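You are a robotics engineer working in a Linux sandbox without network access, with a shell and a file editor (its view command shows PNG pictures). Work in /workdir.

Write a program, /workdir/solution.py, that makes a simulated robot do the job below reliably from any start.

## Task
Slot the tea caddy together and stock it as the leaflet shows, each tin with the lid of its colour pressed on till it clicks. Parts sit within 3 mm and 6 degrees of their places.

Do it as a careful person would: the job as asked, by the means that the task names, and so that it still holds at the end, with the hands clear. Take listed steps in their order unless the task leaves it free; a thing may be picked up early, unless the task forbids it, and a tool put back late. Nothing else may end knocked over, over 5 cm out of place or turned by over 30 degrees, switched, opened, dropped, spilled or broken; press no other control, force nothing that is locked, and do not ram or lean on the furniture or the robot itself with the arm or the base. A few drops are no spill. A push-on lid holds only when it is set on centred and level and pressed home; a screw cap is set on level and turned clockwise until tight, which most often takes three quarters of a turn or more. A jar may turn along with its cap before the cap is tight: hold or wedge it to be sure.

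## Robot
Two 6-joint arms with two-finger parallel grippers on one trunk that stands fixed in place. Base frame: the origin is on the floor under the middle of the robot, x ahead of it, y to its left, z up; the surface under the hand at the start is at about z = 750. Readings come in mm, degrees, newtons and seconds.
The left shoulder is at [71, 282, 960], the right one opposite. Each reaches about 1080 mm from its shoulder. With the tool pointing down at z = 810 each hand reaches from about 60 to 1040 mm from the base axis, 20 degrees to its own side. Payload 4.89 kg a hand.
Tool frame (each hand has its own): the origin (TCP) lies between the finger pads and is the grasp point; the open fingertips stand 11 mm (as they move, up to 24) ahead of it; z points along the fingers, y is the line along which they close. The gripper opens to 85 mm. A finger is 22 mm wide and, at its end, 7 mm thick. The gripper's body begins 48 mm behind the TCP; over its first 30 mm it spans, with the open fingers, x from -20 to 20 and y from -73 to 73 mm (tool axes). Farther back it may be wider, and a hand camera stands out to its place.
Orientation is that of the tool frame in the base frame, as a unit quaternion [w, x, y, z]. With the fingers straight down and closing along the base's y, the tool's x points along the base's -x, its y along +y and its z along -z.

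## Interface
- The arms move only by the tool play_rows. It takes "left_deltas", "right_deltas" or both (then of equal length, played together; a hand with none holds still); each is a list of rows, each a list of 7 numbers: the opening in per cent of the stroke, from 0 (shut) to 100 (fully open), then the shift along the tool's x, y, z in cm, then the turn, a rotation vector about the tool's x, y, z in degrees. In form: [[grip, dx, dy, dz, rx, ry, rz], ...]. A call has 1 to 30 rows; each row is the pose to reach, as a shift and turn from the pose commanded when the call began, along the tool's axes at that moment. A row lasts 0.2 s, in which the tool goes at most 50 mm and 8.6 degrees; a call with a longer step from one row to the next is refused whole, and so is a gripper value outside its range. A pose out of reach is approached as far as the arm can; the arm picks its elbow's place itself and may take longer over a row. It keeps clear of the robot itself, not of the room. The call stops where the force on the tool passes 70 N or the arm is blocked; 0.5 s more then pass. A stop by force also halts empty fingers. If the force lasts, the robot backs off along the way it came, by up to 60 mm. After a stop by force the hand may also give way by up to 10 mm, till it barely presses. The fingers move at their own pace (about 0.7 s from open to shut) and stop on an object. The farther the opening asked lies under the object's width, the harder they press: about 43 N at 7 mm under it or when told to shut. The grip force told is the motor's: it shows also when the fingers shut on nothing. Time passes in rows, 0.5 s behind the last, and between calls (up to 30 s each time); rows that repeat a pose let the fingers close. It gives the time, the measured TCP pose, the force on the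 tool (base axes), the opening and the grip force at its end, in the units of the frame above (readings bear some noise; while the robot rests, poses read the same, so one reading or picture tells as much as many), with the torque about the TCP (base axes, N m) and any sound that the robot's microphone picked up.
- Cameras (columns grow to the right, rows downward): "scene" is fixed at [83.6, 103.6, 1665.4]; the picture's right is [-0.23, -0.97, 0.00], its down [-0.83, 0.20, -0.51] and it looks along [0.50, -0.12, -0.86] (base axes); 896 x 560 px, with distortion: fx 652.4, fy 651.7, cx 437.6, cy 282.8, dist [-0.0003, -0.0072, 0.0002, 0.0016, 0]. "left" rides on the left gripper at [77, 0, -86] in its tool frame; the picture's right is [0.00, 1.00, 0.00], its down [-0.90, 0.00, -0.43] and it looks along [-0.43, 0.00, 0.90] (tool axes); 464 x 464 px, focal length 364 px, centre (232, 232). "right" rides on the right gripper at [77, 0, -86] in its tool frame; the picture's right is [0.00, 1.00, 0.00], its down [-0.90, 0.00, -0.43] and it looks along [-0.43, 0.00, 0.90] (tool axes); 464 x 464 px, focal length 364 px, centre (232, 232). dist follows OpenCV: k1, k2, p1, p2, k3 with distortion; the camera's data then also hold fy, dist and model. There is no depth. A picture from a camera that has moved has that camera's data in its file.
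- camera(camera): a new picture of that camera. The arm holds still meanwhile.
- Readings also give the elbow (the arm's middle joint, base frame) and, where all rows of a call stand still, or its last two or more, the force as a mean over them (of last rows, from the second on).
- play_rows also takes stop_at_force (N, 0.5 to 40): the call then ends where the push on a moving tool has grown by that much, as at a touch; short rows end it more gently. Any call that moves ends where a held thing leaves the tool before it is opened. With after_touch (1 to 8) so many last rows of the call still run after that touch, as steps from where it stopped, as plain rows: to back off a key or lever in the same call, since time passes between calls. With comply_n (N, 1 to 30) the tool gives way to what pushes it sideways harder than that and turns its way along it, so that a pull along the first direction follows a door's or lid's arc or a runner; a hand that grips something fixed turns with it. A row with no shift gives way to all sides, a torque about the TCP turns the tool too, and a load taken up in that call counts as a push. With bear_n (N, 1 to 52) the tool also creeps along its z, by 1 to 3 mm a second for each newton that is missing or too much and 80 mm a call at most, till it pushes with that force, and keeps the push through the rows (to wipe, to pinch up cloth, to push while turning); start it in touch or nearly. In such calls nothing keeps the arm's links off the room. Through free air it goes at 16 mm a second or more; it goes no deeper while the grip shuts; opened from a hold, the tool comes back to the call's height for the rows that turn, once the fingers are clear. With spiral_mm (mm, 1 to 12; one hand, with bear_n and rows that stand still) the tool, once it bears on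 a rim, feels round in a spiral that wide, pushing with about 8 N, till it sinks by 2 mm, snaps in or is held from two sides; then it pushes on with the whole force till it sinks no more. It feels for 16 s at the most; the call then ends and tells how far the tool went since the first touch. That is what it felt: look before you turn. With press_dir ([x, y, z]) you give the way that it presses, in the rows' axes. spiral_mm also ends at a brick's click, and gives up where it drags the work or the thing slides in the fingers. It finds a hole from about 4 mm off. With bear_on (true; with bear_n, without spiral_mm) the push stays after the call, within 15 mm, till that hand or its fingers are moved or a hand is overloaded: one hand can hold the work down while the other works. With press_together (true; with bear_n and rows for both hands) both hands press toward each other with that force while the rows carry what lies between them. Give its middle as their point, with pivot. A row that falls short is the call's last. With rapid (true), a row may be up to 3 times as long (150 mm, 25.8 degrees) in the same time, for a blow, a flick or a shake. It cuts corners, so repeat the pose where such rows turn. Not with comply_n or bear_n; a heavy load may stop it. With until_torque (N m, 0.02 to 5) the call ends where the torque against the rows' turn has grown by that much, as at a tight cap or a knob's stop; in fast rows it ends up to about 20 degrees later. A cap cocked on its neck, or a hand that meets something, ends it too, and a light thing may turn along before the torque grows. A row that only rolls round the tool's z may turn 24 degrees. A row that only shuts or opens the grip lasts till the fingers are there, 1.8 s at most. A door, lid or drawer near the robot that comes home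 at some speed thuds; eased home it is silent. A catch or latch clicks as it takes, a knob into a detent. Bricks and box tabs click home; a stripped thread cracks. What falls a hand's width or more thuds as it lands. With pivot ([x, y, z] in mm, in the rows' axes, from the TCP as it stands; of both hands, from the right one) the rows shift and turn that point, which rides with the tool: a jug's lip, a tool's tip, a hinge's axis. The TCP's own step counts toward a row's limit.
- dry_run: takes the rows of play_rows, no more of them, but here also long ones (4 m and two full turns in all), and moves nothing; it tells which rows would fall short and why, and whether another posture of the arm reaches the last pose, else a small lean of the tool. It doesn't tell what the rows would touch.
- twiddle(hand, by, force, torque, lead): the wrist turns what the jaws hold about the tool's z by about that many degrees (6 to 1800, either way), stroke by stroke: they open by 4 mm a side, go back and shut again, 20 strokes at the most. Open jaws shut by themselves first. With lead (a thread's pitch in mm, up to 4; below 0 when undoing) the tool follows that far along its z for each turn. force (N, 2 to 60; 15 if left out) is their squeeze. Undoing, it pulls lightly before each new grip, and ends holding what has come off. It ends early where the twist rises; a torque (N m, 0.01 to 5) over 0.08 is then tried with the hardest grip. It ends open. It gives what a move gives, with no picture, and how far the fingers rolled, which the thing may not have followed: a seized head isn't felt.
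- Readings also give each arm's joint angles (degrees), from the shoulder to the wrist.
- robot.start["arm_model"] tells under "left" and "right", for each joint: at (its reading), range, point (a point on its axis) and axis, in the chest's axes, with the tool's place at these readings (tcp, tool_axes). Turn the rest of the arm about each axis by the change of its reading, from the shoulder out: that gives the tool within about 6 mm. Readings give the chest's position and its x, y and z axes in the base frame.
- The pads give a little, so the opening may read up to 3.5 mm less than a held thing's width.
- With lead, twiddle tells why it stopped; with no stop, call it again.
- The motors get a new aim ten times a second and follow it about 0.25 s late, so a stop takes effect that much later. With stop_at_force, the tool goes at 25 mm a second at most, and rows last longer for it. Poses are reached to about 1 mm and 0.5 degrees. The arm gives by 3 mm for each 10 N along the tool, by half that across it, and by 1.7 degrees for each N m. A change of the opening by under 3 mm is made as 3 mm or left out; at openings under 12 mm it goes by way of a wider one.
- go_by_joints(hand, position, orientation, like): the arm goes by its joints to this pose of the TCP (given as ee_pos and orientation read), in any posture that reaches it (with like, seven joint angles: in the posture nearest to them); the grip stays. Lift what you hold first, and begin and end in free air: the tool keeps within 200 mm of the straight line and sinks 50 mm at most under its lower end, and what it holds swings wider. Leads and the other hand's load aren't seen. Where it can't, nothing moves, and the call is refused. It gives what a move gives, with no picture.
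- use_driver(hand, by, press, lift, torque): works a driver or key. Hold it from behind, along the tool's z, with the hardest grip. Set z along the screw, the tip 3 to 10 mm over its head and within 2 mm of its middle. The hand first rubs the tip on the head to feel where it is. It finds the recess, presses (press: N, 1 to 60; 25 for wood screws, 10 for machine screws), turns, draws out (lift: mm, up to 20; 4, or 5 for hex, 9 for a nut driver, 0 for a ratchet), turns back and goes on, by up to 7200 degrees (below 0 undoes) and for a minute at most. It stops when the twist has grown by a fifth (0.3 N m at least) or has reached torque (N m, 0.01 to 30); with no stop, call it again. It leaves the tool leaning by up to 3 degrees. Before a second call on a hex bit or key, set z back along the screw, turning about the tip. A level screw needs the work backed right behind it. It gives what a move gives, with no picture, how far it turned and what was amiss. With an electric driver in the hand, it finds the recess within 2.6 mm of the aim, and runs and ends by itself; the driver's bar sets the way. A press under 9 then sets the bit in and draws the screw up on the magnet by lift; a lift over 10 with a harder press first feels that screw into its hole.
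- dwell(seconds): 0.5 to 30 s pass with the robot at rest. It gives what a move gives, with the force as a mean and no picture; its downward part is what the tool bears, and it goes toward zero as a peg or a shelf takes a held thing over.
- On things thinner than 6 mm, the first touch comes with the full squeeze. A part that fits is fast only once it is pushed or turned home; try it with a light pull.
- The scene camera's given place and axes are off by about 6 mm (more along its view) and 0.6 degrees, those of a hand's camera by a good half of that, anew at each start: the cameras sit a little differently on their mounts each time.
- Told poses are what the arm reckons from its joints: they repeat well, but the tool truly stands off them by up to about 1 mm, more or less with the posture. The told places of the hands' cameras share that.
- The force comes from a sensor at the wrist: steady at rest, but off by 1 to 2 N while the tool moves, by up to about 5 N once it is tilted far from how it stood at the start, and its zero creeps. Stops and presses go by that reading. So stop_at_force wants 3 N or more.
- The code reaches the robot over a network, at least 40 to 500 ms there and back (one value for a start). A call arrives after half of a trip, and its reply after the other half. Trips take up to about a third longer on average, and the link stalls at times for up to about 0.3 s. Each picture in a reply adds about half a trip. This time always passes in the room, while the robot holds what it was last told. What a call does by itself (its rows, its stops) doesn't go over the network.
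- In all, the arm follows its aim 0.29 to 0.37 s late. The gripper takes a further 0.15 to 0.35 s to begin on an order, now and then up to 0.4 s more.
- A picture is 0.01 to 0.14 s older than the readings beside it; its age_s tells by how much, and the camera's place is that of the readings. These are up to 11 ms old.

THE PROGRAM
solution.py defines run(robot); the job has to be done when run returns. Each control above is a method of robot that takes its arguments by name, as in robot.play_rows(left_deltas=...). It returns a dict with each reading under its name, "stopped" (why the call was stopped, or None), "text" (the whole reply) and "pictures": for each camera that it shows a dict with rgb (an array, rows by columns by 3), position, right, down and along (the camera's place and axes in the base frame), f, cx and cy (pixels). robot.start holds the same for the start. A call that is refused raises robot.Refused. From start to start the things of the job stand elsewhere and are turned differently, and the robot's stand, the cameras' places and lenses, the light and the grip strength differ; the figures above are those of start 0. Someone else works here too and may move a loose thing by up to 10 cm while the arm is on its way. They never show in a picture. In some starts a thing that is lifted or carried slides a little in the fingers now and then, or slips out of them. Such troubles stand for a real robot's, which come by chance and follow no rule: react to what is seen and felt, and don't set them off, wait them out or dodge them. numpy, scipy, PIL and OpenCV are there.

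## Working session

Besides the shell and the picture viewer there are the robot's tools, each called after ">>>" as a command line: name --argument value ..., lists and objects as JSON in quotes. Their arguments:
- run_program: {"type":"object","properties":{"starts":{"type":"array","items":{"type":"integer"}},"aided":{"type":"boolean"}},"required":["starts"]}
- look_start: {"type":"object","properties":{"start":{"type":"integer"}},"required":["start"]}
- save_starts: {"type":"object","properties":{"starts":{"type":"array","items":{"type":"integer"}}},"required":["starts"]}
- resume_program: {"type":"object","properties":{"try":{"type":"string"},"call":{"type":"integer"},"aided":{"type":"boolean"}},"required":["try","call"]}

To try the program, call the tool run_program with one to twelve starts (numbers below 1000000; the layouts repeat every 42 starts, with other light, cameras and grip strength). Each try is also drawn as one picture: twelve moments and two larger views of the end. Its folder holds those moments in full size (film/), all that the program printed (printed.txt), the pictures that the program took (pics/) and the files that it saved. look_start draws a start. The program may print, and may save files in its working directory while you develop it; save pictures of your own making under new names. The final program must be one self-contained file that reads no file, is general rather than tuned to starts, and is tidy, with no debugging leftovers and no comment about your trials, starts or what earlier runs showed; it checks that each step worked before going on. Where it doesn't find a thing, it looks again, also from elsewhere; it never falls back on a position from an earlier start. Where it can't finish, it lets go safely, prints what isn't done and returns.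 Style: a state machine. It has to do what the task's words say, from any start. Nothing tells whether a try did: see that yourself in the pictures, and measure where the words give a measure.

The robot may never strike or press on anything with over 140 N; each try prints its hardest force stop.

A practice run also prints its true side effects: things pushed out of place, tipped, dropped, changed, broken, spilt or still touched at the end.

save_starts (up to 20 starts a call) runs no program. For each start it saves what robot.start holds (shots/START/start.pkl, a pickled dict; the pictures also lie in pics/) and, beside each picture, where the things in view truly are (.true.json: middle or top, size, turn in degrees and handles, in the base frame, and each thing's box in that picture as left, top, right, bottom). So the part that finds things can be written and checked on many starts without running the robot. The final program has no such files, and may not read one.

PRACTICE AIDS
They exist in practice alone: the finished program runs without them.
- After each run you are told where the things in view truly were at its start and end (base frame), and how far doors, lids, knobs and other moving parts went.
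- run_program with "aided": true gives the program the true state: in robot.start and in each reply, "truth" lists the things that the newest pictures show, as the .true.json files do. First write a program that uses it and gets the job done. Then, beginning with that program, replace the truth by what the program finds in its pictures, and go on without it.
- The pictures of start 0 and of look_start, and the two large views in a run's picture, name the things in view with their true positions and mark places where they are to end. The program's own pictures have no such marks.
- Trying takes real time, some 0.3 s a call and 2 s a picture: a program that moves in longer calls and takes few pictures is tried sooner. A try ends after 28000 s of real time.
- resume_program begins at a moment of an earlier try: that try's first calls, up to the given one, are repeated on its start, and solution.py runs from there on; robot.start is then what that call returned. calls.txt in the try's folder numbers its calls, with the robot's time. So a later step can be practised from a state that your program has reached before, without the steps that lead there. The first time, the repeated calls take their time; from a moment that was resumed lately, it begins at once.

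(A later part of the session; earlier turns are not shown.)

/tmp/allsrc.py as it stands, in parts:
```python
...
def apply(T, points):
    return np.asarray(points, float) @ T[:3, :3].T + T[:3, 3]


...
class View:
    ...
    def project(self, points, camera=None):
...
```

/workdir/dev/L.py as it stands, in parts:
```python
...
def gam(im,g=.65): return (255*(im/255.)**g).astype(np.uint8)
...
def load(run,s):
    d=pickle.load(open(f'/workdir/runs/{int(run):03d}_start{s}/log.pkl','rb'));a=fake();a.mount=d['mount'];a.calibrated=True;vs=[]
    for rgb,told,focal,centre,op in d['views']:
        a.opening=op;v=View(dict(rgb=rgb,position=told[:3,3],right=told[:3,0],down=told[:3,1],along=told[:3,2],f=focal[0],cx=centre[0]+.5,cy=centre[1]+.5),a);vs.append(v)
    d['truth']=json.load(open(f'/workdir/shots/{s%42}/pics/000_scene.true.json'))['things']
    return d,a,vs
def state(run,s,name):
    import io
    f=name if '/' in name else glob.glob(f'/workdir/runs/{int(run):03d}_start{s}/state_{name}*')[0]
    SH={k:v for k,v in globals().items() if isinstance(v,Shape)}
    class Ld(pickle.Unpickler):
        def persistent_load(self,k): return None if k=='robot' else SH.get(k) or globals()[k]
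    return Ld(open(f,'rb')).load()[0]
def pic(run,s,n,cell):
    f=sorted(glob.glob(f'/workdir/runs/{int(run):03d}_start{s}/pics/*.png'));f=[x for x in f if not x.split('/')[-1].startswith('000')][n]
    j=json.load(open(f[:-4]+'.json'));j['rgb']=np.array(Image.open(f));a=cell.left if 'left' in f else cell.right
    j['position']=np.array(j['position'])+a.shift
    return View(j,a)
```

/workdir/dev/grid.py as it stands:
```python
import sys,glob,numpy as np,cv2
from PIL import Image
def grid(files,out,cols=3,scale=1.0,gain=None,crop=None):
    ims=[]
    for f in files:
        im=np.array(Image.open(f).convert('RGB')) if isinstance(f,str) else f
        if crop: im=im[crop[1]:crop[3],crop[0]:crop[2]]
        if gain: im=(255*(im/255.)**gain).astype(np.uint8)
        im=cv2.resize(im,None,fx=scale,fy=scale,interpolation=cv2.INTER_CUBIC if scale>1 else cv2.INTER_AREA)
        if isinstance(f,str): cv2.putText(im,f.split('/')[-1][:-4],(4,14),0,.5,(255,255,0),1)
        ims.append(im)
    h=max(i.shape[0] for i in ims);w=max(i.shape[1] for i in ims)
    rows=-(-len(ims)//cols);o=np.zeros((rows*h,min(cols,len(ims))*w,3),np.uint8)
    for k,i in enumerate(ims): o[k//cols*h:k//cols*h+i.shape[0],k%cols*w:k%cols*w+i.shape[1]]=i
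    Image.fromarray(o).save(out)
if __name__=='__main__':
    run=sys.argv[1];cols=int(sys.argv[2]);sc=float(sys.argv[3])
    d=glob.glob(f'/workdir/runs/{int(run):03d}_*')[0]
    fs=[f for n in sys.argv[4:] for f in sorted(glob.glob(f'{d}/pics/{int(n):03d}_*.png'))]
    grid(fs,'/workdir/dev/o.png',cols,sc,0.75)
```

```bash
cd /workdir; cat src/z_job.py dev/hook.py dev/L.py
```

```text
# ---------------------------------------------------------------- the job

# Where on the table the survey looks, and along which line of sight.
SURVEY = [(400, 70, (0.1, 0, -1)), (610, 80, (0.4, 0, -1)), (570, 300, (0.4, 0.1, -1)), (440, 260, (0, 0, -1)),
          (540, 430, (0.35, 0.45, -1)), (380, 500, (0, 0.7, -1)), (200, 400, (0, 0.1, -1)), (200, 400, (0.5, 0.2, -1))]
WALL_NAMES = {SHORT_WALL: "short wall", LONG_WALL: "long wall", TALL_WALL: "tall wall"}
LID_SEAT = 62.0


class Step:
    """One part of the leaflet: a thing and its place on another."""

    def __init__(self, thing, on, place):
        self.thing, self.on, self.place = thing, on, place
        self.done, self.tries = False, 0

    @property
    def goal(self):
        return self.on.T @ self.place

    def error(self):
        """How far the thing's middle is off its place, along the place's axes, and by what angle it is turned."""
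        shape, offset = self.thing.shape, inv(self.goal) @ self.thing.T
        middle = shape.solids[0].T[:3, 3]
        yaw = 0.0 if shape.solids[0].cylinder else wrap(heading(offset[:3, 0]), 180)
        return apply(offset, middle) - middle, np.hypot(angle_between(offset[:3, 2], Z), yaw)


class Job:
    """The state machine: each state is a method that returns the next one."""

    def __init__(self, robot):
        self.cell = Cell(robot)
        self.views, self.steps = [], []
        self.step = self.thing = self.plan = self.target = None
        self.arm = self.cell.left

    def find_caddy(self):
        cell, arm = self.cell, self.cell.left
        below = arm.tool[:3, 3] * (0.8, 0.5, 0) + TABLE_Z * Z
        hint = locate_base(View(cell.robot.camera(camera="scene")["pictures"]["scene"]))
        places = ([] if hint is None else [hint[:3, 3]]) + [below + (0, y, 0) for y in (0, -200, 200, 400)]
        for place in places:
            views = [cell.look(arm, place, 480, toward=-Z)]
            base = locate_base(views[0])
            if base is None:
                continue
            views.append(cell.look(arm, apply(base, (-40, -20, 0)), 480, toward=-Z, unlike=views, spread=15))
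            base, _ = refine(GROOVED_BASE, base, views, ON_TABLE, reaches=(6, 3, 2))
            table = locate_table(base, views)
            if table is not None:
                cell.base.T, cell.table.T, self.views = base, table, views
                cell.unexplored = [box((0, 0, 0), (TABLE_WIDTH, 1200, 120)).moved(table),
                                   box((0, 490, 0), (TABLE_WIDTH - 130, 1200, 275)).moved(table)]
                return self.calibrate
        raise Trouble("the base is not to be seen")

    def calibrate(self):
        self.views += self.cell.calibrate(self.cell.left)
        return self.survey

    def survey(self):
        cell, table = self.cell, self.cell.table.T
        for u, v, toward in SURVEY:
            self.views.append(cell.look(cell.left, apply(table, (u, v, 20)), 370, toward=table[:3, :3] @ toward))
        return self.map_fixtures

    def map_fixtures(self):
        cell, views = self.cell, self.views
        table, _ = refine(TABLE, cell.table.T, views, (5, 5, 0.5, 0, 0, 1), cell.hiders(), (4, 2))
        rack, support = locate_fixture(FULL_RACK, table @ RACK_ON_TABLE, views, cell.hiders(), 60)
        height = (rack[2, 3] + cell.base.T[2, 3]) / 2
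        cell.table.T, cell.rack.T = flat((*table[:2, 3], height), heading(table[:3, 0])), rack
        cell.parts = [Thing(WALL_NAMES[shape], shape, rack @ rack_slot(i), "wood") for i, shape in enumerate(RACK_WALLS)]
        for thing, start, span in ((cell.tray, TRAY_ON_TABLE, 40), (cell.leaflet, LEAFLET_ON_TABLE, 70)):
            T, support = locate_fixture(thing.shape, cell.table.T @ start, views, cell.hiders(), span)
            thing.T = flat((*T[:2, 3], height), heading(T[:3, 0]))
        return self.list_steps

    def list_steps(self):
        cell = self.cell
        teas, pots = read_leaflet(cell.leaflet.T, self.views, cell.hiders([cell.leaflet]))
        tall, *walls = cell.parts
        tins = [Thing(f"{colour} tin", TIN, colour=colour) for colour in teas]
        lids = [Thing(f"{colour} lid", LID, colour=colour) for colour in teas]
        clips = [Thing(f"{colour} name clip", CLIP, colour=colour) for colour in pots]
        pots = [Thing(f"{colour} pot", POT, colour=colour) for colour in pots]
        cell.parts += lids + tins + pots + clips
        columns = (-PITCH, 0, PITCH)
        places = ([(wall, flat((x, 0, GROOVE_FLOOR), 90)) for wall, x in zip(walls[:1:-1], GROOVES)]
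                  + [(wall, flat((0, y, BASE_TOP))) for wall, y in zip((walls[1], walls[0], tall), columns)]
                  + [(clip, flat((x, -PITCH, WALL_TOP - CLIP_DEPTH))) for clip, x in zip(clips, columns)]
                  + [(tin, flat((x, PITCH / 2, BASE_TOP))) for tin, x in zip(tins, columns)])
        self.steps = ([Step(thing, cell.base, place) for thing, place in places]
                      + [Step(lid, tin, pose(LID_SEAT * Z)) for lid, tin in zip(lids, tins)]
                      + [Step(pot, cell.base, flat((x, -PITCH / 2, BASE_TOP))) for pot, x in zip(pots, columns)])
        return self.find_stock

    def find_stock(self):
        cell = self.cell
        for thing in cell.parts:
            if thing.T is None:
                T, merit = find_loose(thing.shape, thing.colour, self.views, cell.table.T, cell.tray.T, cell.hiders([cell.tray]))
                thing.T = T if merit > SEEN else None
        cell.unexplored = []
        return self.next_step

    def next_step(self):
        self.step = next((step for step in self.steps if not step.done), None)
        if self.step is None:
            return None
        self.thing = self.step.thing
        return self.sight

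    def sight(self):
        cell, thing = self.cell, self.thing
        self.views = [cell.inspect(cell.left, thing)]
        T, merit = cell.fit(thing, self.views)
        print('  sight', thing.name, round(merit, 2), np.round(apart(T, thing.T), 1))
        if merit < SEEN:
            raise Trouble("lost")
        thing.T = T
        return self.choose

    def choose(self):
        cell, thing, step = self.cell, self.thing, self.step
        planner = Planner(cell, thing)
        self.plan = planner.plan(KINDS[thing.shape].grasps, [step.goal]) if thing is step.thing else None
        self.final = self.plan is not None
        self.plan = self.plan or planner.stopover()
        if self.plan:
            self.arm, thing.T = self.plan.arm, thing.T @ self.plan.turn
            self.target = inv(step.on.T) @ self.plan.target if self.final else self.plan.target
            if not self.arm.calibrated:
                cell.calibrate(self.arm)
            return self.pick
        placed = [step.thing for step in self.steps if step.done]
        others = [part for part in cell.parts if part.T is not None and part is not thing and part not in placed]
        for other in sorted(others, key=lambda part: np.linalg.norm(part.T[:3, 3] - thing.T[:3, 3]))[:4]:
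            if Planner(cell, thing, [other]).stopover():
                self.thing = other
                return self.sight
        raise Trouble("no grasp")

    def pick(self):
        cell, arm, thing, grasp = self.cell, self.arm, self.thing, self.plan.grasp
        cell.go(arm, thing.T @ grasp.tool @ pose(-APPROACH * Z), grip=grasp.width + JAW_PLAY)
        view = arm.picture()
        T, merit = cell.fit(thing, [v for v in self.views if v.arm is arm] + [view])
        print('  pick', arm.hand, round(merit, 2), np.round(apart(T, thing.T), 1), 'cost', round(self.plan.cost, 1), 'lean', round(angle_between(arm.aim[:3, 2], -Z)))
        thing.T = T
        tool = T @ grasp.tool
        arm.move(tool @ pose(-40 * Z), tool, step=20)
        arm.set_grip(0)
        print('  grip', arm.opening, arm.force)
        thing.in_hand, thing.width, arm.load = inv(arm.aim) @ T, grasp.width, thing
        arm.move(shifted(arm.aim, APPROACH * Z), step=20)
        return self.place

    def destination(self):
        return self.step.on.T @ self.target if self.final else self.target

    def place(self):
        cell, arm, thing, kind = self.cell, self.arm, self.thing, KINDS[self.thing.shape]
        cell.go(arm, shifted(self.destination() @ inv(thing.in_hand), (kind.entry + 45) * Z))
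        view = arm.picture()
        T, support = refine(thing.shape, view.tool @ thing.in_hand, [view], (2, 2, 2, 2, 2, 0.3), reaches=(5, 3, 2))
        print('  held', round(support, 2), (inv(view.tool) @ T)[:3, 3].round(1) - thing.in_hand[:3, 3].round(1), turn_of(inv(view.tool) @ T @ inv(thing.in_hand)).round(1))
        before = cell.base.T
        print('  base', cell.follow_base([view], thing.shape.at(T)), np.round(apart(before, cell.base.T), 2))
        seat = self.destination() @ inv(thing.in_hand)
        arm.move(shifted(seat, (kind.entry + 4) * Z), step=20)
        touched = arm.feel(shifted(seat, 5 * Z), 7, 4.0) or arm.feel(shifted(seat, -5 * Z), 6, 1.5)
        short = arm.tool[2, 3] - seat[2, 3]
        print('  touch', touched, round(short, 1), arm.force, cell.readings.get('sound'))
        if short > 3 and thing.shape in RACK_WALLS:
            arm.play([arm.aim] * 2, bear_n=10, spiral_mm=2.5)
            print('  spiral', cell.readings['text'][:300], round(arm.tool[2, 3] - seat[2, 3], 1))
        if self.final and kind.push:
            arm.feel(shifted(arm.aim, -(max(arm.tool[2, 3] - seat[2, 3], 0) + 14) * Z), kind.push, 1.5)
            print('  push', round(arm.tool[2, 3] - seat[2, 3], 1), arm.force, cell.readings.get('sound'), cell.readings['text'][-200:] if thing.shape is LID else '')
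        thing.T, thing.in_hand, arm.load = arm.tool @ thing.in_hand, None, None
        arm.set_grip(thing.width + RELEASE_PLAY)
        arm.move(shifted(arm.aim, (kind.entry + 45) * Z), step=20)
        return self.check

    def check(self):
        cell, thing = self.cell, self.thing
        views = [cell.inspect(self.arm, thing)]
        cell.follow_base(views)
        T, merit = cell.fit(thing, views)
        print('  check', round(merit, 2), np.round(apart(T, thing.T), 1))
        thing.T = T
        if self.final:
            print('  error', *[np.round(e, 1) for e in self.step.error()])
            self.step.done = True
        return self.next_step


def run(robot):
    job = Job(robot)
    state = job.find_caddy
    while state:
        state = state()

# ======== development only
import pickle, time, traceback, os, io
SHAPES = {k: v for k, v in globals().items() if isinstance(v, Shape)}
CLASSES = {c.__name__: c for c in (Job, Step, Cell, Thing, Arm, View, Solid, Grasp, Plan)}
View.__getstate__ = lambda self: {**{k: v for k, v in self.__dict__.items() if k not in ('clear', 'smooth', 'hsv', 'standout')}, 'maps': {}}
class Saver(pickle.Pickler):
    def persistent_id(self, o):
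        if isinstance(o, Shape): return next(k for k, v in SHAPES.items() if v is o)
        if isinstance(o, type) and CLASSES.get(o.__name__) is o: return o.__name__
        if o is ROBOT: return 'robot'
class Loader(pickle.Unpickler):
    def persistent_load(self, k): return ROBOT if k == 'robot' else SHAPES.get(k) or CLASSES[k]
class Counter:
    def __init__(self, robot): self.robot, self.start, self.Refused, self.n, self.pics = robot, robot.start, robot.Refused, 0, 0
    def __getattr__(self, name):
        def call(**kw):
            self.n += 1; self.pics += name == 'camera'
            return getattr(self.robot, name)(**kw)
        return call
RESUME = None
def run(robot):
    global ROBOT
    ROBOT = Counter(robot)
    if RESUME:
        job, name, ROBOT.n = Loader(open(RESUME, 'rb')).load(); state = getattr(job, name)
    else:
        job = Job(ROBOT); job.cell.readings.pop('pictures', None); state = job.find_caddy
    try:
        while state:
            name = state.__name__
            if name in SAVE_AT:
                job.cell.readings.pop('pictures', None)
                Saver(open(f'state_{ROBOT.n:03d}_{name}.pkl', 'wb')).dump((job, name, ROBOT.n))
            if name == 'sight': print(f'{name} call {ROBOT.n} pic {ROBOT.pics} t {job.cell.readings["clock"]:.0f}')
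            state = job.advance(state) if hasattr(job, 'advance') else state()
    except Exception:
        print(traceback.format_exc()[-900:])
SAVE_AT = ('map_fixtures', 'sight', 'choose', 'place', 'check')
import glob,pickle,json,sys,types,time
src=''.join(open(f).read() for f in sorted(glob.glob('/workdir/src/[a-z]_*.py')))
open('/tmp/allsrc.py','w').write(src)
exec(compile(src,'/tmp/allsrc.py','exec'))
from grid import grid
from PIL import Image
np.set_printoptions(suppress=True,precision=2,linewidth=170)
U=np.array([.7071,-.7071,0]);V=np.array([.7071,.7071,0])
def rundir(n): return glob.glob(f'/workdir/runs/{int(n):03d}_*')[0]
def fake(hand='left'): return types.SimpleNamespace(mount=np.zeros(6),calibrated=False,tool=None,opening=85,hand=hand)
def gam(im,g=.65): return (255*(im/255.)**g).astype(np.uint8)
def overlay(view,items,zoom=1,size=None,centre=None,hiders=(),col=(0,255,255)):
    im=cv2.resize(gam(view.rgb),None,fx=zoom,fy=zoom,interpolation=cv2.INTER_CUBIC)
    for shape,T in items:
        p,w=shape.edges(T,view,hiders)
        for u in view.project(apply(T,p)):
            x,y=((u+.5)*zoom-.5).round().astype(int)
            im[max(y,0):y+1+(zoom>1.9),max(x,0):x+1+(zoom>1.9)]=col
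    if size:
        c=(view.project(items[0][1][:3,3] if centre is None else centre)*zoom).astype(int)
        im=cv2.getRectSubPix(im,(size,size),(float(c[0]),float(c[1])))
    return im
def ruled(view,o,ex,ey,w,h,s,step=5):
    a,b=np.meshgrid((np.arange(w)-w/2)*s,(np.arange(h)-h/2)*s)
    uv=view.project(np.asarray(o,float)+a[...,None]*ex+b[...,None]*ey).astype(np.float32)
    im=gam(cv2.remap(view.rgb,uv,None,cv2.INTER_CUBIC))
    for k in range(-600,601,step):
        x=int(round(w/2+k/s));y=int(round(h/2+k/s))
        cv2.line(im,(x,h-8),(x,h),(255,255,0),1);cv2.putText(im,str(k),(x-8,h-12),0,.3,(255,255,0))
        cv2.line(im,(0,y),(8,y),(255,255,0),1);cv2.putText(im,str(k),(10,y+3),0,.3,(255,255,0))
        for j in range(-600,601,step): cv2.circle(im,(x,int(round(h/2+j/s))),0,(0,255,255),1)
    return im
def shot(s):
    d=pickle.load(open(f'/workdir/shots/{s}/start.pkl','rb'))
    t=json.load(open(f'/workdir/shots/{s}/pics/000_scene.true.json'))['things']
    vs={'scene':View(d['pictures']['scene'])}
    for h in HANDS:
        a=fake(h);w,x,y,z=d[h+'_orientation'];a.tool=pose(d[h+'_ee_pos'],Rotation.from_quat([x,y,z,w]).as_matrix());vs[h]=View(d['pictures'][h],a)
    return d,t,vs
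class Mock:
    Refused=RuntimeError
    def __init__(self,s):
        self.start=pickle.load(open(f'/workdir/shots/{s}/start.pkl','rb'));self.r={k:v for k,v in self.start.items() if k!='pictures'};self.calls=0
        self.T={h:pose(self.r[h+'_ee_pos'],Rotation.from_quat(np.roll(self.r[h+'_orientation'],-1)).as_matrix()) for h in HANDS}
    def play_rows(self,left_deltas=None,right_deltas=None,**o):
        h='left' if left_deltas else 'right';rows=left_deltas or right_deltas;r=np.array(rows[-1]);self.calls+=1
        self.T[h]=nudged(self.T[h],np.r_[r[1:4]*10,r[4:]]);self.r['clock']+=.2*len(rows)+.8
        self.r[h+'_ee_pos']=self.T[h][:3,3];self.r[h+'_orientation']=np.roll(Rotation.from_matrix(self.T[h][:3,:3]).as_quat(),1);self.r[h+'_opening']=r[0]*.85
        return dict(self.r,stopped=None,text='')
    def camera(self,camera):
        p=dict(self.start['pictures'][camera])
        if camera!='scene':
            C=self.T[camera]@CAMERA_MOUNT;p.update(position=C[:3,3],right=C[:3,0],down=C[:3,1],along=C[:3,2])
        return dict(pictures={camera:p})
def load(run,s):
    d=pickle.load(open(f'/workdir/runs/{int(run):03d}_start{s}/log.pkl','rb'));a=fake();a.mount=d['mount'];a.calibrated=True;vs=[]
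    for rgb,told,focal,centre,op in d['views']:
        a.opening=op;v=View(dict(rgb=rgb,position=told[:3,3],right=told[:3,0],down=told[:3,1],along=told[:3,2],f=focal[0],cx=centre[0]+.5,cy=centre[1]+.5),a);vs.append(v)
    d['truth']=json.load(open(f'/workdir/shots/{s%42}/pics/000_scene.true.json'))['things']
    return d,a,vs
def state(run,s,name):
    import io
    f=name if '/' in name else glob.glob(f'/workdir/runs/{int(run):03d}_start{s}/state_{name}*')[0]
    SH={k:v for k,v in globals().items() if isinstance(v,Shape)}
    class Ld(pickle.Unpickler):
        def persistent_load(self,k): return None if k=='robot' else SH.get(k) or globals()[k]
    return Ld(open(f,'rb')).load()[0]
def pic(run,s,n,cell):
    f=sorted(glob.glob(f'/workdir/runs/{int(run):03d}_start{s}/pics/*.png'));f=[x for x in f if not x.split('/')[-1].startswith('000')][n]
    j=json.load(open(f[:-4]+'.json'));j['rgb']=np.array(Image.open(f));a=cell.left if 'left' in f else cell.right
    j['position']=np.array(j['position'])+a.shift
    return View(j,a)
camera() reply has only pictures (no readings). ee_pos readings have a constant per-start offset (~1.3mm left) vs told camera -> work in the camera-told frame (tool = told @ inv(MOUNT)).
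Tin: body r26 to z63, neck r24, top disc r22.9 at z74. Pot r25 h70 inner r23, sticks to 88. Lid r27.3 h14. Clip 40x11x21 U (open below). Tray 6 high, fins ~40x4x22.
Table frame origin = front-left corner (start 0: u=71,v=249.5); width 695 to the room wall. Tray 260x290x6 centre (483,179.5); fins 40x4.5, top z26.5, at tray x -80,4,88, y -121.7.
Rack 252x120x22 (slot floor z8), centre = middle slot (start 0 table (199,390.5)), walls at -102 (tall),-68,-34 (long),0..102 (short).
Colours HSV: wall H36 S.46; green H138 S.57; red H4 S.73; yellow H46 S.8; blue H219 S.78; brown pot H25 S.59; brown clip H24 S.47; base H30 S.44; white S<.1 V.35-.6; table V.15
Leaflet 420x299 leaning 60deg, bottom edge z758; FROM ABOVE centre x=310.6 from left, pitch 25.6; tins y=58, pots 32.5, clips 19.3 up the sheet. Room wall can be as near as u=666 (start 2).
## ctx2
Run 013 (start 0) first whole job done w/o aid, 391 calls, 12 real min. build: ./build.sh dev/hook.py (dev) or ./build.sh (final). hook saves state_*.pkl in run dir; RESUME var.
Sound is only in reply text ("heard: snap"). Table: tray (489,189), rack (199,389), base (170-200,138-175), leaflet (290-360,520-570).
```

```bash
cd /workdir; cat runs/013_start0/printed.txt | cut -c1-260; ls runs/013_start0 | head -20; ls runs/013_start0/pics | wc -l
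```

```text
sight call 34 pic 17 t 51
  sight short wall 0.89 [0.4 0.2]
  pick left 0.93 [0.5 0.4] cost 4.6 lean 0
  grip 4.8 [-0.7  0.1  0.1]
  held 0.87 [-0.2 -0.9  0.4] [ 0.9 -0.2 -0. ]
  base True [0.31 0.02]
  touch True 0.3 [-0.5 -0.2  1.3] None
  push 0.2 [-0.3  0.   1.4] None 
  check 0.87 [0.5 0.3]
  error [-0.4 -0.1  0.3] 0.1
sight call 51 pic 21 t 91
  sight short wall 0.85 [0.3 0.1]
  pick left 0.9 [0.4 0.4] cost 4.6 lean 0
  grip 4.8 [-0.6  0.   0.4]
  held 0.82 [ 0.4 -1.2  0.2] [0.9 0.  0.1]
  base True [0.36 0.03]
  touch True 0.2 [-0.4  0.   1.4] None
  push 0.1 [-0.3 -0.4  2.2] None 
  check 0.87 [0.7 0.8]
  error [ 0.  -0.4  0.3] 0.4
sight call 68 pic 25 t 121
  sight short wall 0.82 [0.3 0.2]
  pick left 0.88 [0.5 0.5] cost 4.6 lean 0
  grip 4.8 [-0.4  0.3  0.2]
  held 0.89 [-0.2 -1.1 -0.3] [ 0.9 -0.4  0.1]
  base True [0.32 0.05]
  touch True -0.5 [-0.7 -0.1  0.8] None
  push -0.6 [-0.9 -0.2  1.3] None 
  check 0.9 [0.5 0.2]
  error [ 0.6 -0.3 -0.1] 0.4
sight call 85 pic 29 t 151
  sight short wall 0.91 [0.4 0.2]
  pick left 0.94 [0.5 0.6] cost 4.6 lean 0
  grip 4.8 [-0.1 -0.9  0.4]
  held 0.83 [ 0.3 -1.1  0.3] [ 0.9 -0.1  0.1]
  base True [0.09 0.  ]
  touch True 0.0 [0.1 0.2 0.9] None
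  push 0.0 [0.1 0.5 0.6] None 
  check 0.91 [0.5 0.4]
  error [ 0.1 -0.4  0.3] 0.4
sight call 102 pic 33 t 181
  sight long wall 0.94 [0.4 0.2]
  pick left 0.97 [0.5 0.7] cost 7.7 lean 0
  grip 4.8 [-0.3 -0.8  0.1]
  held 1.0 [ 0.  -0.9 -0.2] [0.9 0.  0.1]
  base True [0.16 0.04]
  touch True 0.5 [-0.2 -0.5  0.7] None
  push 0.5 [ 0.1 -0.3  1.3] None 
  check 0.96 [0.5 0.4]
  error [ 1.  -0.1  0.4] 0.4
sight call 119 pic 37 t 216
  sight long wall 0.92 [0.4 0.1]
sight call 121 pic 38 t 220
  sight tall wall 0.96 [0.8 0.1]
  pick left 0.96 [0.5 0.2] cost 4.6 lean 0
  grip 4.8 [0.1 0.  0. ]
  held 0.9 [-0.  -0.1 -0.6] [-0.1  0.5  0.1]
  base True [0. 0.]
  touch True 0.9 [0.3 0.4 0.8] None
  check 0.85 [1.  0.2]
sight call 137 pic 42 t 249
  sight long wall 0.95 [0.4 0.2]
  pick left 0.97 [0.2 0.4] cost 5.3 lean 0
  grip 4.8 [0.5 0.2 0. ]
  held 0.96 [-0.  -0.7  0.2] [0.8 0.2 0. ]
  base True [0.12 0.04]
  touch True 0.8 [0.  0.4 0.3] None
  push 0.7 [-0.2  0.3  1.3] None 
  check 0.95 [1.5 0.5]
  error [1.7 0.1 0.3] 0.6
sight call 154 pic 46 t 280
  sight tall wall 0.94 [0.3 0.2]
  pick left 0.96 [0.7 0.3] cost 5.2 lean 0
  grip 4.8 [-1.1 -0.2 -0.2]
  held 0.91 [ 0.  -0.   0.6] [-0.   0.5 -0. ]
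  base True [0.3  0.04]
  touch True 0.4 [-0.5 -0.5 -1.1] None
  push 0.3 [-2.   0.5  4.1] None 
  check 0.94 [0.6 0.4]
  error [1.1 0.3 0.4] 0.3
sight call 171 pic 50 t 314
  sight white name clip 1.0 [2.9 8.2]
  pick left 0.96 [2.6 0.8] cost 7.3 lean 47
  grip 40.0 [-0.4 -0.3 -1.6]
  held 0.97 [-1.4  0.   0.8] [0.6 0.8 0.8]
  base True [0. 0.]
  touch True 1.1 [0.3 0.7 1.9] None
  check 1.0 [0.7 0.3]
sight call 188 pic 54 t 348
  sight white name clip 1.0 [0.5 0.7]
  pick left 0.94 [1.  1.9] cost 5.7 lean 0
  grip 10.8 [ 0.1 -0.4  0. ]
  held 0.84 [0.9 0.  0.5] [-0.4  2.6 -0. ]
  base True [0.39 0.01]
  touch True 2.0 [ 0.3 -0.7  0.6] None
  push 1.8 [ 0.2 -0.3  1.2] None 
  check 1.0 [1.4 0.6]
  error [ 0.5 -0.2  1.8] 0.5
sight call 206 pic 58 t 383
  sight brown name clip 0.95 [0.8 0.9]
  pick left 0.87 [0.2 0.4] cost 8.4 lean 8
  grip 10.8 [-1.1 -0.3 -0.6]
  held 0.71 [ 0.4 -0.2  0. ] [ 0.1  0.4 -0. ]
  base True [0.07 0.  ]
  touch True 0.6 [-0.6 -0.3  0.6] None
  push 0.6 [-1.6 -0.6  1.2] None 
  check 0.86 [1.1 0.7]
  error [ 0.6  0.7 -0.1] 0.3
sight call 225 pic 62 t 426
  sight blue name clip 0.99 [1.3 0.9]
  pick left 0.96 [0.8 0.6] cost 5.7 lean 0
  grip 10.8 [-0.7  0.3  0.1]
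  held 0.9 [ 0.7  0.  -0.6] [-0.1  1.5 -0. ]
  base True [0.02 0.  ]
  touch True -0.0 [-1.  -0.2  0.7] None
  push -0.1 [-0.9 -0.1  1.8] None 
  check 1.0 [2.5 0.8]
  error [-0.7 -0.7  1.4] 0.8
sight call 242 pic 66 t 459
  sight green tin 0.96 [0.4 0.5]
  pick left 0.97 [0.2 0.1] cost 4.3 lean 0
  grip 52.0 [-0.8  0.  -0.1]
  held 0.82 [ 0.2 -0.2  0.9] [-0.1  0.2  0. ]
  base True [0.65 0.01]
  touch True 1.6 [-0.3 -0.2  0.8] None
  check 0.49 [2.  0.4]
  error [ 0.6 -1.3  3.1] 0.2
sight call 258 pic 70 t 488
  sight red tin 0.88 [1.3 0.1]
  pick left 0.89 [0.3 0.1] cost 10.5 lean 23
  grip 52.0 [-0.3 -0.2 -0.8]
  held 0.82 [-0.5  0.7  0.6] [-0.8 -0.4  0.5]
  base True [0. 0.]
  touch True 0.3 [ 0.8  0.7 -1.2] None
  check 0.78 [3.3 1.2]
  error [ 0.9 -1.2  2.5] 1.1
sight call 275 pic 74 t 522
  sight yellow tin 0.88 [0.4 0.6]
  pick left 0.89 [0.2 0.1] cost 7.0 lean 0
  grip 47.6 [ 0.1 -0.2  0. ]
  held 0.88 [-0.3 -0.   0.8] [-0.1 -0.2  0. ]
  base True [0.01 0.01]
  touch True 1.3 [-0.1  0.1  0.9] None
  check 0.88 [1.8 0.2]
  error [ 0.1 -0.4  2.7] 0.1
sight call 291 pic 78 t 552
  sight green lid 0.97 [1.9 1.4]
  pick left 0.97 [0.8 0.2] cost 10.0 lean 31
  grip 54.7 [ 0.2 -0.8  1.5]
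  held 0.91 [ 0.2 -0.3 -0.3] [ 0.   1.4 -0. ]
  base True [0. 0.]
  touch True 3.1 [-0.3 -0.3 -0.8] None
  push -6.6 [-2.3  1.7 19.6] None 1, 1322.0]
left joints allow a turn about the tool's z of: [220.0, -120.0]
chest position: [-0.2, -0.3, 959.9]
chest axes: [[1.0, 0.0, 0.0003], [0.0, 1.0, 0.0001], [-0.0003, -0.0001, 1.0]]
heard: snap
  check 0.92 [8.4 0.4]
  error [-0.4 -0.6  1.9] 0.5
sight call 308 pic 82 t 585
  sight red lid 0.94 [0.2 0.7]
  pick left 0.99 [0.1 0.2] cost 9.9 lean 15
  grip 54.7 [-0.3 -0.3 -0.5]
  held 0.92 [-0.4 -0.1 -0.7] [-0.6 -0.3  0.2]
  base True [0. 0.]
  touch True 2.0 [-0.3 -0.4  1.8] None
  push -7.1 [-0.9 -0.1 19.3] None .1, 1322.0]
left joints allow a turn about the tool's z of: [270.0, -70.0]
chest position: [-0.2, -0.3, 959.9]
chest axes: [[1.0, 0.0, 0.0003], [0.0, 1.0, 0.0001], [-0.0003, -0.0001, 1.0]]
heard: snap
  check 0.81 [7.9 2. ]
  error [ 0.2 -0.3  0.7] 1.9
sight call 325 pic 86 t 617
  sight yellow lid 0.81 [1.  1.1]
  pick left 0.89 [0.4 0.3] cost 11.0 lean 0
  grip 54.5 [ 0.  -0.3  0.3]
  held 0.96 [ 0.8 -0.1  0.2] [-0.4  0.3  0. ]
  base True [0.22 0.01]
  touch True 3.4 [-0.6 -0.6  1.8] None
  push 1.9 [ 0.2 -0.2  2. ] None .0, 0.0], [0.0, 0.0, 1.0]]
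heard: snap
stopped in row 12 (left hand): the force on the tool changed by as much as was asked; the commanded pose now lies on the row's line, as far along as the tool got
  check 0.92 [1.4 1.1]
  error [-0.1 -0.1  2.7] 0.8
sight call 342 pic 90 t 649
  sight white pot 0.95 [0.6 0.1]
  pick left 0.96 [0.3 0.1] cost 4.2 lean 0
  grip 49.9 [-0.1 -0.8  0.5]
  held 0.98 [-0.4 -0.  -0.8] [-0.2 -0.5  0. ]
  base True [1.24 0.02]
  touch True 0.8 [-0.1 -0.7  0.3] None
  check 0.7 [1.4 0.4]
  error [-0.4 -0.2  1.2] 0.7
sight call 358 pic 94 t 679
  sight brown pot 0.95 [0.1 0.4]
  pick left 0.94 [0.6 0.1] cost 9.9 lean 30
  grip 49.9 [-1.3 -1.3 -1.1]
  held 0.78 [-0.5 -0.1  0.9] [ 0.   0.3 -0. ]
  base True [0.22 0.01]
  touch True 0.3 [ 1.   0.2 -0.4] None
  check 0.9 [1.8 1.4]
  error [ 0.9 -0.8  0.5] 1.3
sight call 375 pic 98 t 712
  sight blue pot 0.93 [2.4 0.4]
  pick left 0.94 [1.1 0.5] cost 5.7 lean 0
  grip 49.7 [-0.5 -0.5  0.7]
  held 0.99 [ 1.  -0.1 -1.7] [-0.2 -0.3  0. ]
  base True [0.33 0.01]
  touch True -0.6 [-0.5 -0.6  0.7] None
  check 0.9 [2.7 1.8]
  error [ 0.3 -1.2  0.5] 1.9
calls.txt
film
film.png
pics
printed.txt
solution.py
state_034_map_fixtures.pkl
state_034_sight.pkl
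state_036_choose.pkl
state_041_place.pkl
state_049_check.pkl
state_051_sight.pkl
state_053_choose.pkl
state_058_place.pkl
state_066_check.pkl
state_068_sight.pkl
state_070_choose.pkl
state_075_place.pkl
state_083_check.pkl
state_085_sight.pkl
210
```

```bash
cd /workdir; cat dev/t14.py dev/t16.py dev/t17.py dev/t18.py; sed -n 1,60p runs/013_start0/calls.txt | cut -c1-200
```

```text
from L import *
SETS=[(11,2),(11,20),(11,3)]+[(12,s) for s in (0,1,6,9,13,17,19,22,29)]
def analyse(run,s,show=False):
    d,a,vs=load(run,s);t0=time.time();B=d['base'];known=BASE.at(B)
    F,st=refine(TABLE,locate_table(B,vs[:2]),vs,(5,5,.5,0,0,1),known,(4,2))
    R,sr=locate_fixture(FULL_RACK,F@RACK_ON_TABLE,vs,known,60)
    known+=RACK.at(R)+FULL_RACK.at(R)
    Y_,sy=locate_fixture(TRAY,F@TRAY_ON_TABLE,vs,known,40)
    Lf,sl=locate_fixture(LEAFLET,F@LEAFLET_ON_TABLE,vs,known,70)
    f=lambda T:f"{apply(inv(F),T[:3,3]).round().tolist()} {heading((inv(F)@T)[:3,0]):.1f}"
    print(f'== {s} base {f(B)} table {st:.2f} z{F[2,3]:.1f} rack {f(R)} {sr:.2f} tray {f(Y_)} {sy:.2f} leaf {f(Lf)} {sl:.2f}',*[''.join(c[:2] for c in r) if r else None for r in read_leaflet(Lf,vs,known)],round(time.time()-t0,1))
    known+=LEAFLET.at(Lf)+TRAY.at(Y_)[1:]*0;found=[];out=[]
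    for shape,nm,cols in ((LID,'tin lid',TEA_COLOURS),(TIN,'tea tin',TEA_COLOURS),(POT,'pot',POT_COLOURS[::-1]),(CLIP,'name clip',POT_COLOURS[::-1])):
        for c in cols:
            T,m=find_loose(shape,c,vs,F,Y_,known)
            tr=[o for o in d['truth'] if o['name']==c+' '+nm]
            if T is None: out.append(f'{c[:2]}{nm[-3:]} NONE');continue
            mid=apply(T,shape.solids[0].T[:3,3] if shape in(CLIP,LID) else Z*(37 if shape is TIN else 44))
            if m<.65 or tr and (np.linalg.norm((mid-tr[0]['centre'])-(B[:3,3]+10*Z-d['truth'][0]['centre']))>2 or abs(angle_between(T[:3,2],Z)-tr[0]['tilt'])>4) or not tr and angle_between(T[:3,2],Z)>4: out.append(f"{c[:2]}{nm[-3:]} {m:.2f}"+(f"|{np.linalg.norm((mid-tr[0]['centre'])-(B[:3,3]+10*Z-d['truth'][0]['centre'])):.1f}|{angle_between(T[:3,2],Z):.0f}/{tr[0]['tilt']}" if tr else f"|{angle_between(T[:3,2],Z):.0f}"))
            known=known+shape.at(T);found.append((shape,T))
    print('  '.join(out),round(time.time()-t0,1))
    if show: grid([overlay(v,found+[(TRAY,Y_),(LEAFLET,Lf)],1.3) for v in vs[-8:-2]],'o.png',3,1)
    return d,vs,found,known,F,Y_
if __name__=='__main__':
    sel=list(map(int,sys.argv[1:]))
    for run,s in SETS:
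        if not sel or s in sel: analyse(run,s,len(sel)==1)
from t14 import *
import os
def world(run,s):
    f=f'/tmp/world{s}.pkl'
    if not os.path.exists(f):
        d,vs,found,known,F,Y_=analyse(run,s)
        R=locate_fixture(FULL_RACK,F@RACK_ON_TABLE,vs,[],60)[0];Lf=locate_fixture(LEAFLET,F@LEAFLET_ON_TABLE,vs,known[:9],70)[0]
        pickle.dump((d['base'],F,Y_,R,Lf,[T for _,T in found]),open(f,'wb'))
    return pickle.load(open(f,'rb'))
if __name__=='__main__':
    for run,s in SETS[int(sys.argv[1])::2]: world(run,s)
from t16 import *
def setup(run,s):
    B,F,Y_,R,Lf,Ts=world(run,s);m=Mock(s);j=Job(m);c=j.cell
    c.base.T,c.table.T,c.tray.T,c.rack.T,c.leaflet.T=B,F,flat((*Y_[:2,3],F[2,3]),heading(Y_[:3,0])),R,Lf;c.unexplored=[];c.left.calibrated=True
    c.parts=[Thing(WALL_NAMES[sh],sh,R@rack_slot(i),'wood') for i,sh in enumerate(RACK_WALLS)]
    globals()['read_leaflet']=0;import L;L.read_leaflet=lambda *a:(TEA_COLOURS,POT_COLOURS)
    j.list_steps()
    for p,k in zip(c.parts[7:],(0,1,2,3,4,5,8,7,6,11,10,9)): p.T=Ts[k] if k<len(Ts) else None
    return m,j,c
for run,s in SETS:
    if str(s) not in sys.argv[1:]: continue
    m,j,c=setup(run,s);c.calibrate=lambda arm:setattr(arm,'calibrated',True);out=[];t0=time.time()
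    for st in j.steps:
        j.step=st;n=0
        while not st.done and n<5:
            n+=1;j.thing=st.thing
            try:
                c.inspect(c.left,j.thing)
                r=j.choose()
                if r.__name__=='sight': r=j.choose()
                th,p,a=j.thing,j.plan,j.arm;k=KINDS[th.shape]
                c.go(a,th.T@p.grasp.tool@pose(-APPROACH*Z),grip=p.grasp.width+JAW_PLAY);a.move(th.T@p.grasp.tool,grip=p.grasp.width)
                lean=angle_between(a.aim[:3,2],-Z)
                th.in_hand,th.width,a.load=inv(p.grasp.tool),p.grasp.width,th;a.move(shifted(a.aim,APPROACH*Z))
                c.go(a,shifted(j.destination()@p.grasp.tool,(k.entry+45)*Z));th.T=j.destination();th.in_hand=a.load=None;a.set_grip(p.grasp.width+RELEASE_PLAY)
                c.inspect(a,th);st.done=j.final
                out.append(f"{th.name.split()[0][:2]}{th.name.split()[-1][:2]}{'' if j.final else '*'}{'R' if a is c.right else ''}:{p.cost:.0f}"+(f"/{lean:.0f}" if lean>5 else ''))
            except Trouble as e:
                out.append(f'[{st.thing.name}: {e}]');a.load=None;st.thing.in_hand=None;st.thing.T=st.goal;break
    print(s,' '.join(out),round(time.time()-t0),m.calls,round(m.r['clock']),flush=True)
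from L import *
j=state(13,0,'389');c=j.cell;P={p.name:p for p in c.parts};G={s.thing.name:s.goal for s in j.steps}
ims=[]
for n,name,T,z in ((69,'green tin',G['green tin'],3.5),(73,'red tin',G['red tin'],3.5),(81,'green lid',G['green tin']@pose((0,0,64)),3.5),(57,'white name clip',G['white name clip'],6),(65,'blue name clip',G['blue name clip'],6)):
    v=pic(13,0,n,c);sh=P[name].shape
    ims.append(overlay(v,[(sh,T)],z,560,apply(T,Z*(60 if sh is TIN else 8)),col=(255,0,255)))
j=state(13,0,'173');v=j.views[0];ims.append(overlay(v,[(CLIP,j.thing.T)],6,560,apply(j.thing.T,Z*10),col=(255,0,255)))
grid(ims,'o.png',3,1)
1 0.1 s camera
2 3.3 s play_rows
3 3.4 s camera
4 5.4 s play_rows
5 5.6 s camera
6 9.3 s play_rows
7 11.5 s play_rows
8 11.6 s camera
9 13.7 s play_rows
10 13.8 s camera
11 18.8 s play_rows
12 18.9 s camera
13 22.6 s play_rows
14 22.7 s camera
15 26.2 s play_rows
16 26.4 s camera
17 30.0 s play_rows
18 30.1 s camera
19 32.6 s play_rows
20 32.7 s camera
21 34.6 s play_rows
22 34.8 s camera
23 37.0 s play_rows
24 37.1 s camera
25 38.8 s play_rows
26 38.9 s camera
27 43.4 s play_rows
28 43.5 s camera
29 45.7 s play_rows
30 45.8 s camera
31 48.0 s play_rows
32 48.1 s camera
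33 51.1 s play_rows
34 51.2 s camera
35 63.1 s play_rows
36 63.2 s camera
37 67.0 s play_rows
38 67.1 s camera
39 69.2 s play_rows
40 70.8 s play_rows
41 72.5 s play_rows
42 77.0 s play_rows
43 77.2 s camera
44 79.0 s play_rows
45 80.3 s play_rows
46 82.3 s play_rows
47 84.3 s play_rows
48 85.6 s play_rows
49 87.2 s play_rows
50 91.2 s play_rows
51 91.3 s camera
52 94.4 s play_rows
53 94.6 s camera
54 98.3 s play_rows
55 98.5 s camera
56 100.6 s play_rows
57 101.9 s play_rows
58 103.7 s play_rows
59 106.9 s play_rows
60 107.0 s camera
```

```bash
cd /workdir/dev; cat > t19.py <<'E'
from L import *
ims=[]
def crop(v,p,z=6,s=380): 
    im=cv2.resize(gam(v.rgb),None,fx=z,fy=z,interpolation=cv2.INTER_CUBIC);c=v.project(p)*z
    return cv2.getRectSubPix(im,(s,s),(float(c[0]),float(c[1])))
j=state(13,0,'389');c=j.cell
for st,ns in (('173',(50,51)),('190',(53,54,55)),('208',(58,59)),('227',(62,63))):
    T=state(13,0,st).thing.T
    for n in ns: ims.append(crop(pic(13,0,n,c),apply(T,Z*10),4))
for n in (56,60,52): 
    v=pic(13,0,n,c);ims.append(crop(v,apply(v.tool,Z*15),4))
grid(ims,'o.png',4,1)
E
python t19.py; grep -o "heard.*" ../runs/013_start0/calls.txt | head; python - <<'E'
import json,glob,numpy as np
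for s in range(32):
    t=json.load(open(f'/workdir/shots/{s}/pics/000_scene.true.json'))['things']
    print(s,[round(x) for x in t[0]['centre'][:2]],round(t[0].get('turn',0)),end=' | ')
print(t[0])
E
```

```text
0 [447, 103] 0 | 1 [518, 65] 0 | 2 [448, 216] 0 | 3 [480, 70] 0 | 4 [474, 92] 0 | 5 [500, 87] 0 | 6 [562, 71] 0 | 7 [494, -71] 0 | 8 [452, 100] 0 | 9 [474, 21] 0 | 10 [464, 105] 0 | 11 [452, 172] 0 | 12 [477, -41] 0 | 13 [475, 55] 0 | 14 [438, 94] 0 | 15 [442, -40] 0 | 16 [504, 23] 0 | 17 [515, -6] 0 | 18 [474, 21] 0 | 19 [501, -3] 0 | 20 [346, 359] 0 | 21 [447, 95] 0 | 22 [544, -50] 0 | 23 [532, 40] 0 | 24 [445, 24] 0 | 25 [491, -47] 0 | 26 [514, 161] 0 | 27 [500, 136] 0 | 28 [474, -50] 0 | 29 [510, -8] 0 | 30 [445, 92] 0 | 31 [439, 135] 0 | {'name': 'caddy base', 'centre': [439.0, 135.0, 760.0], 'size': [246.0, 180.0, 20.0], 'yaw': -41.0, 'tilt': 0, 'foot_top_z': [750.0, 770.0], 'box': [273, 177, 455, 348]}Traceback (most recent call last):
  File "/workdir/dev/t19.py", line 8, in <module>
    T=state(13,0,st).thing.T
      ~~~~~^^^^^^^^^
  File "/workdir/dev/L.py", line 63, in state
    f=name if '/' in name else glob.glob(f'/workdir/runs/{int(run):03d}_start{s}/state_{name}*')[0]
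                               ~~~~~~~~~~~~~~~~~~~~~~~~~~~~~~~~~~~~~~~~~~~~~~~~~~~~~~~~~~~~~~~~~^^^
IndexError: list index out of range
```

View /workdir/dev/o.png

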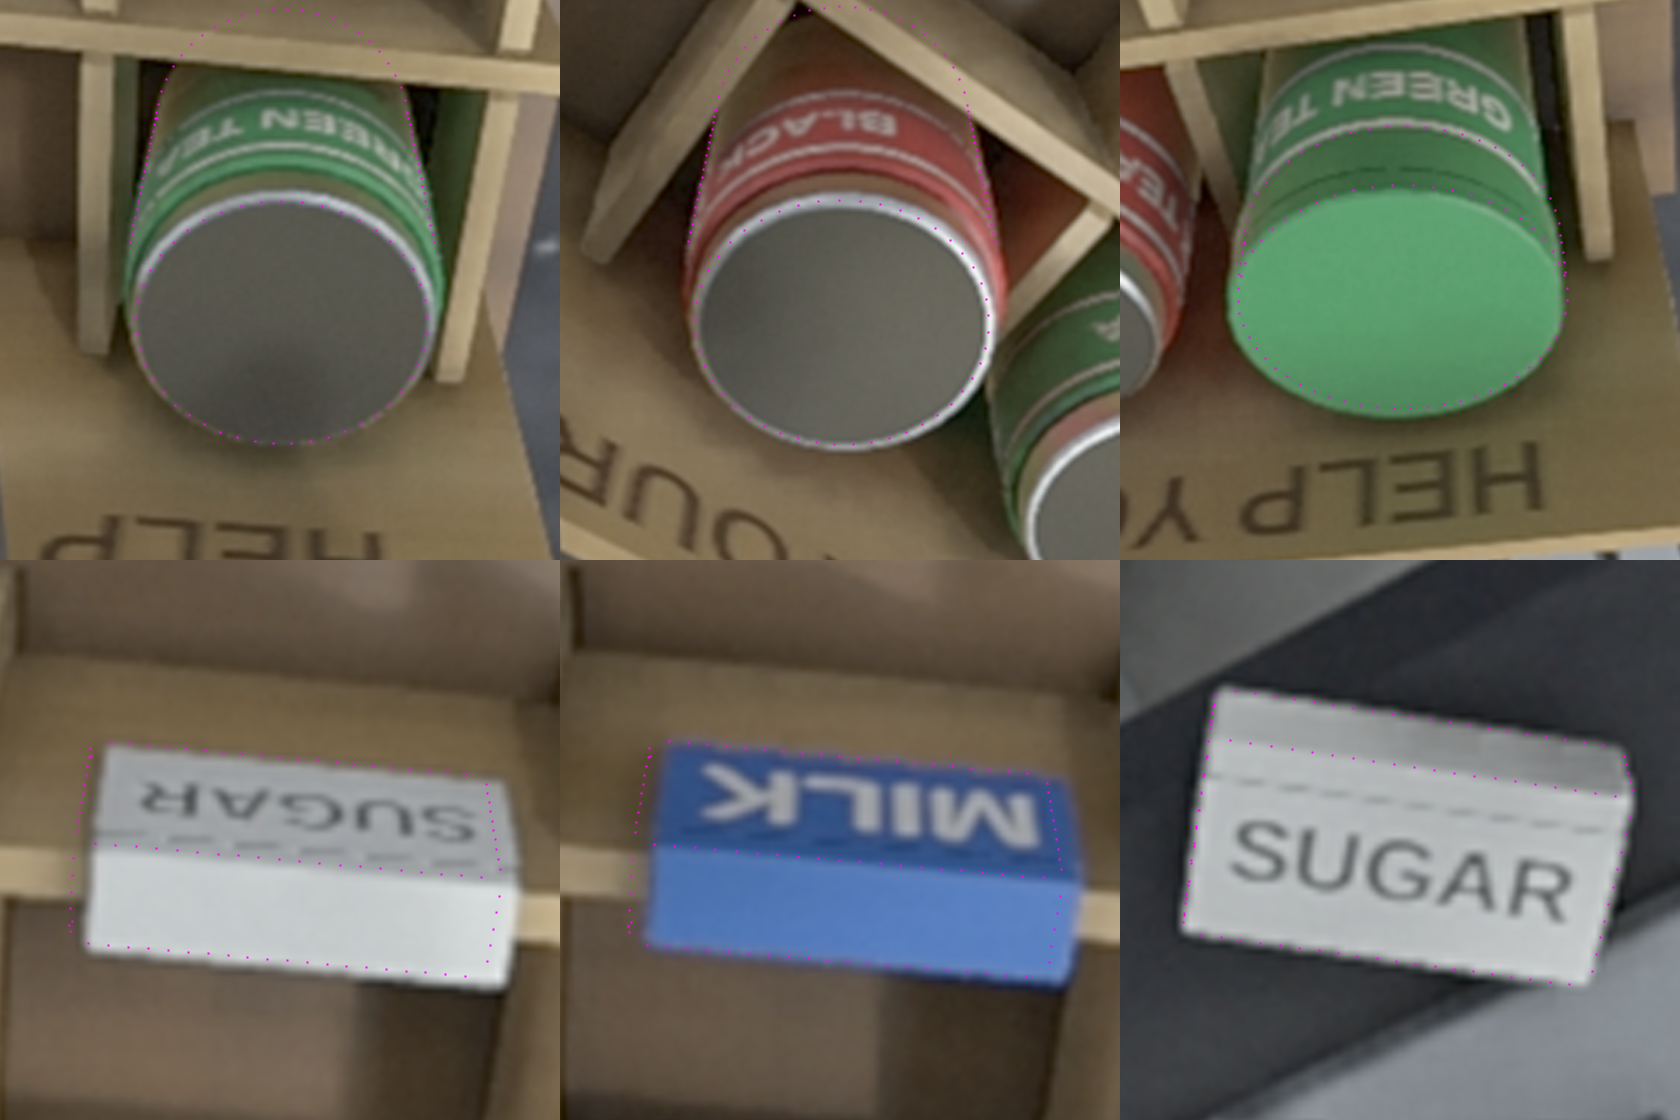

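```bash
cd /workdir/dev; sed -i "s/('208',/('208',/; s/(('173',(50,51)),('190',(53,54,55)),('208',(58,59)),('227',(62,63)))/(('173',(50,51)),('190',(53,54,55)),('208',(58,59)),('227',(62,63)))/" t19.py; ls ../runs/013_start0 | grep choose | tr '\n' ' '; python - <<'E'
import json,glob,numpy as np
for s in range(32):
    t=json.load(open(f'/workdir/shots/{s}/pics/000_scene.true.json'))['things']
    print(s,round(t[0]['yaw']),end=' | ')
E
```

```text
state_036_choose.pkl state_053_choose.pkl state_070_choose.pkl state_087_choose.pkl state_104_choose.pkl state_121_choose.pkl state_123_choose.pkl state_139_choose.pkl state_156_choose.pkl state_173_choose.pkl state_190_choose.pkl state_209_choose.pkl state_227_choose.pkl state_244_choose.pkl state_260_choose.pkl state_277_choose.pkl state_293_choose.pkl state_310_choose.pkl state_327_choose.pkl state_344_choose.pkl state_360_choose.pkl state_377_choose.pkl 0 -50 | 1 -44 | 2 -45 | 3 -37 | 4 -45 | 5 -42 | 6 -47 | 7 -41 | 8 -45 | 9 -45 | 10 -45 | 11 -39 | 12 -38 | 13 -49 | 14 -47 | 15 -51 | 16 -50 | 17 -45 | 18 -45 | 19 -44 | 20 -3 | 21 -46 | 22 -45 | 23 -40 | 24 -47 | 25 -43 | 26 -42 | 27 -49 | 28 -45 | 29 -41 | 30 -49 | 31 -41 | 
```

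```bash
cd /workdir/dev; sed -i "s/'208'/'209'/" t19.py; python t19.py
```

```text
(no output)
```

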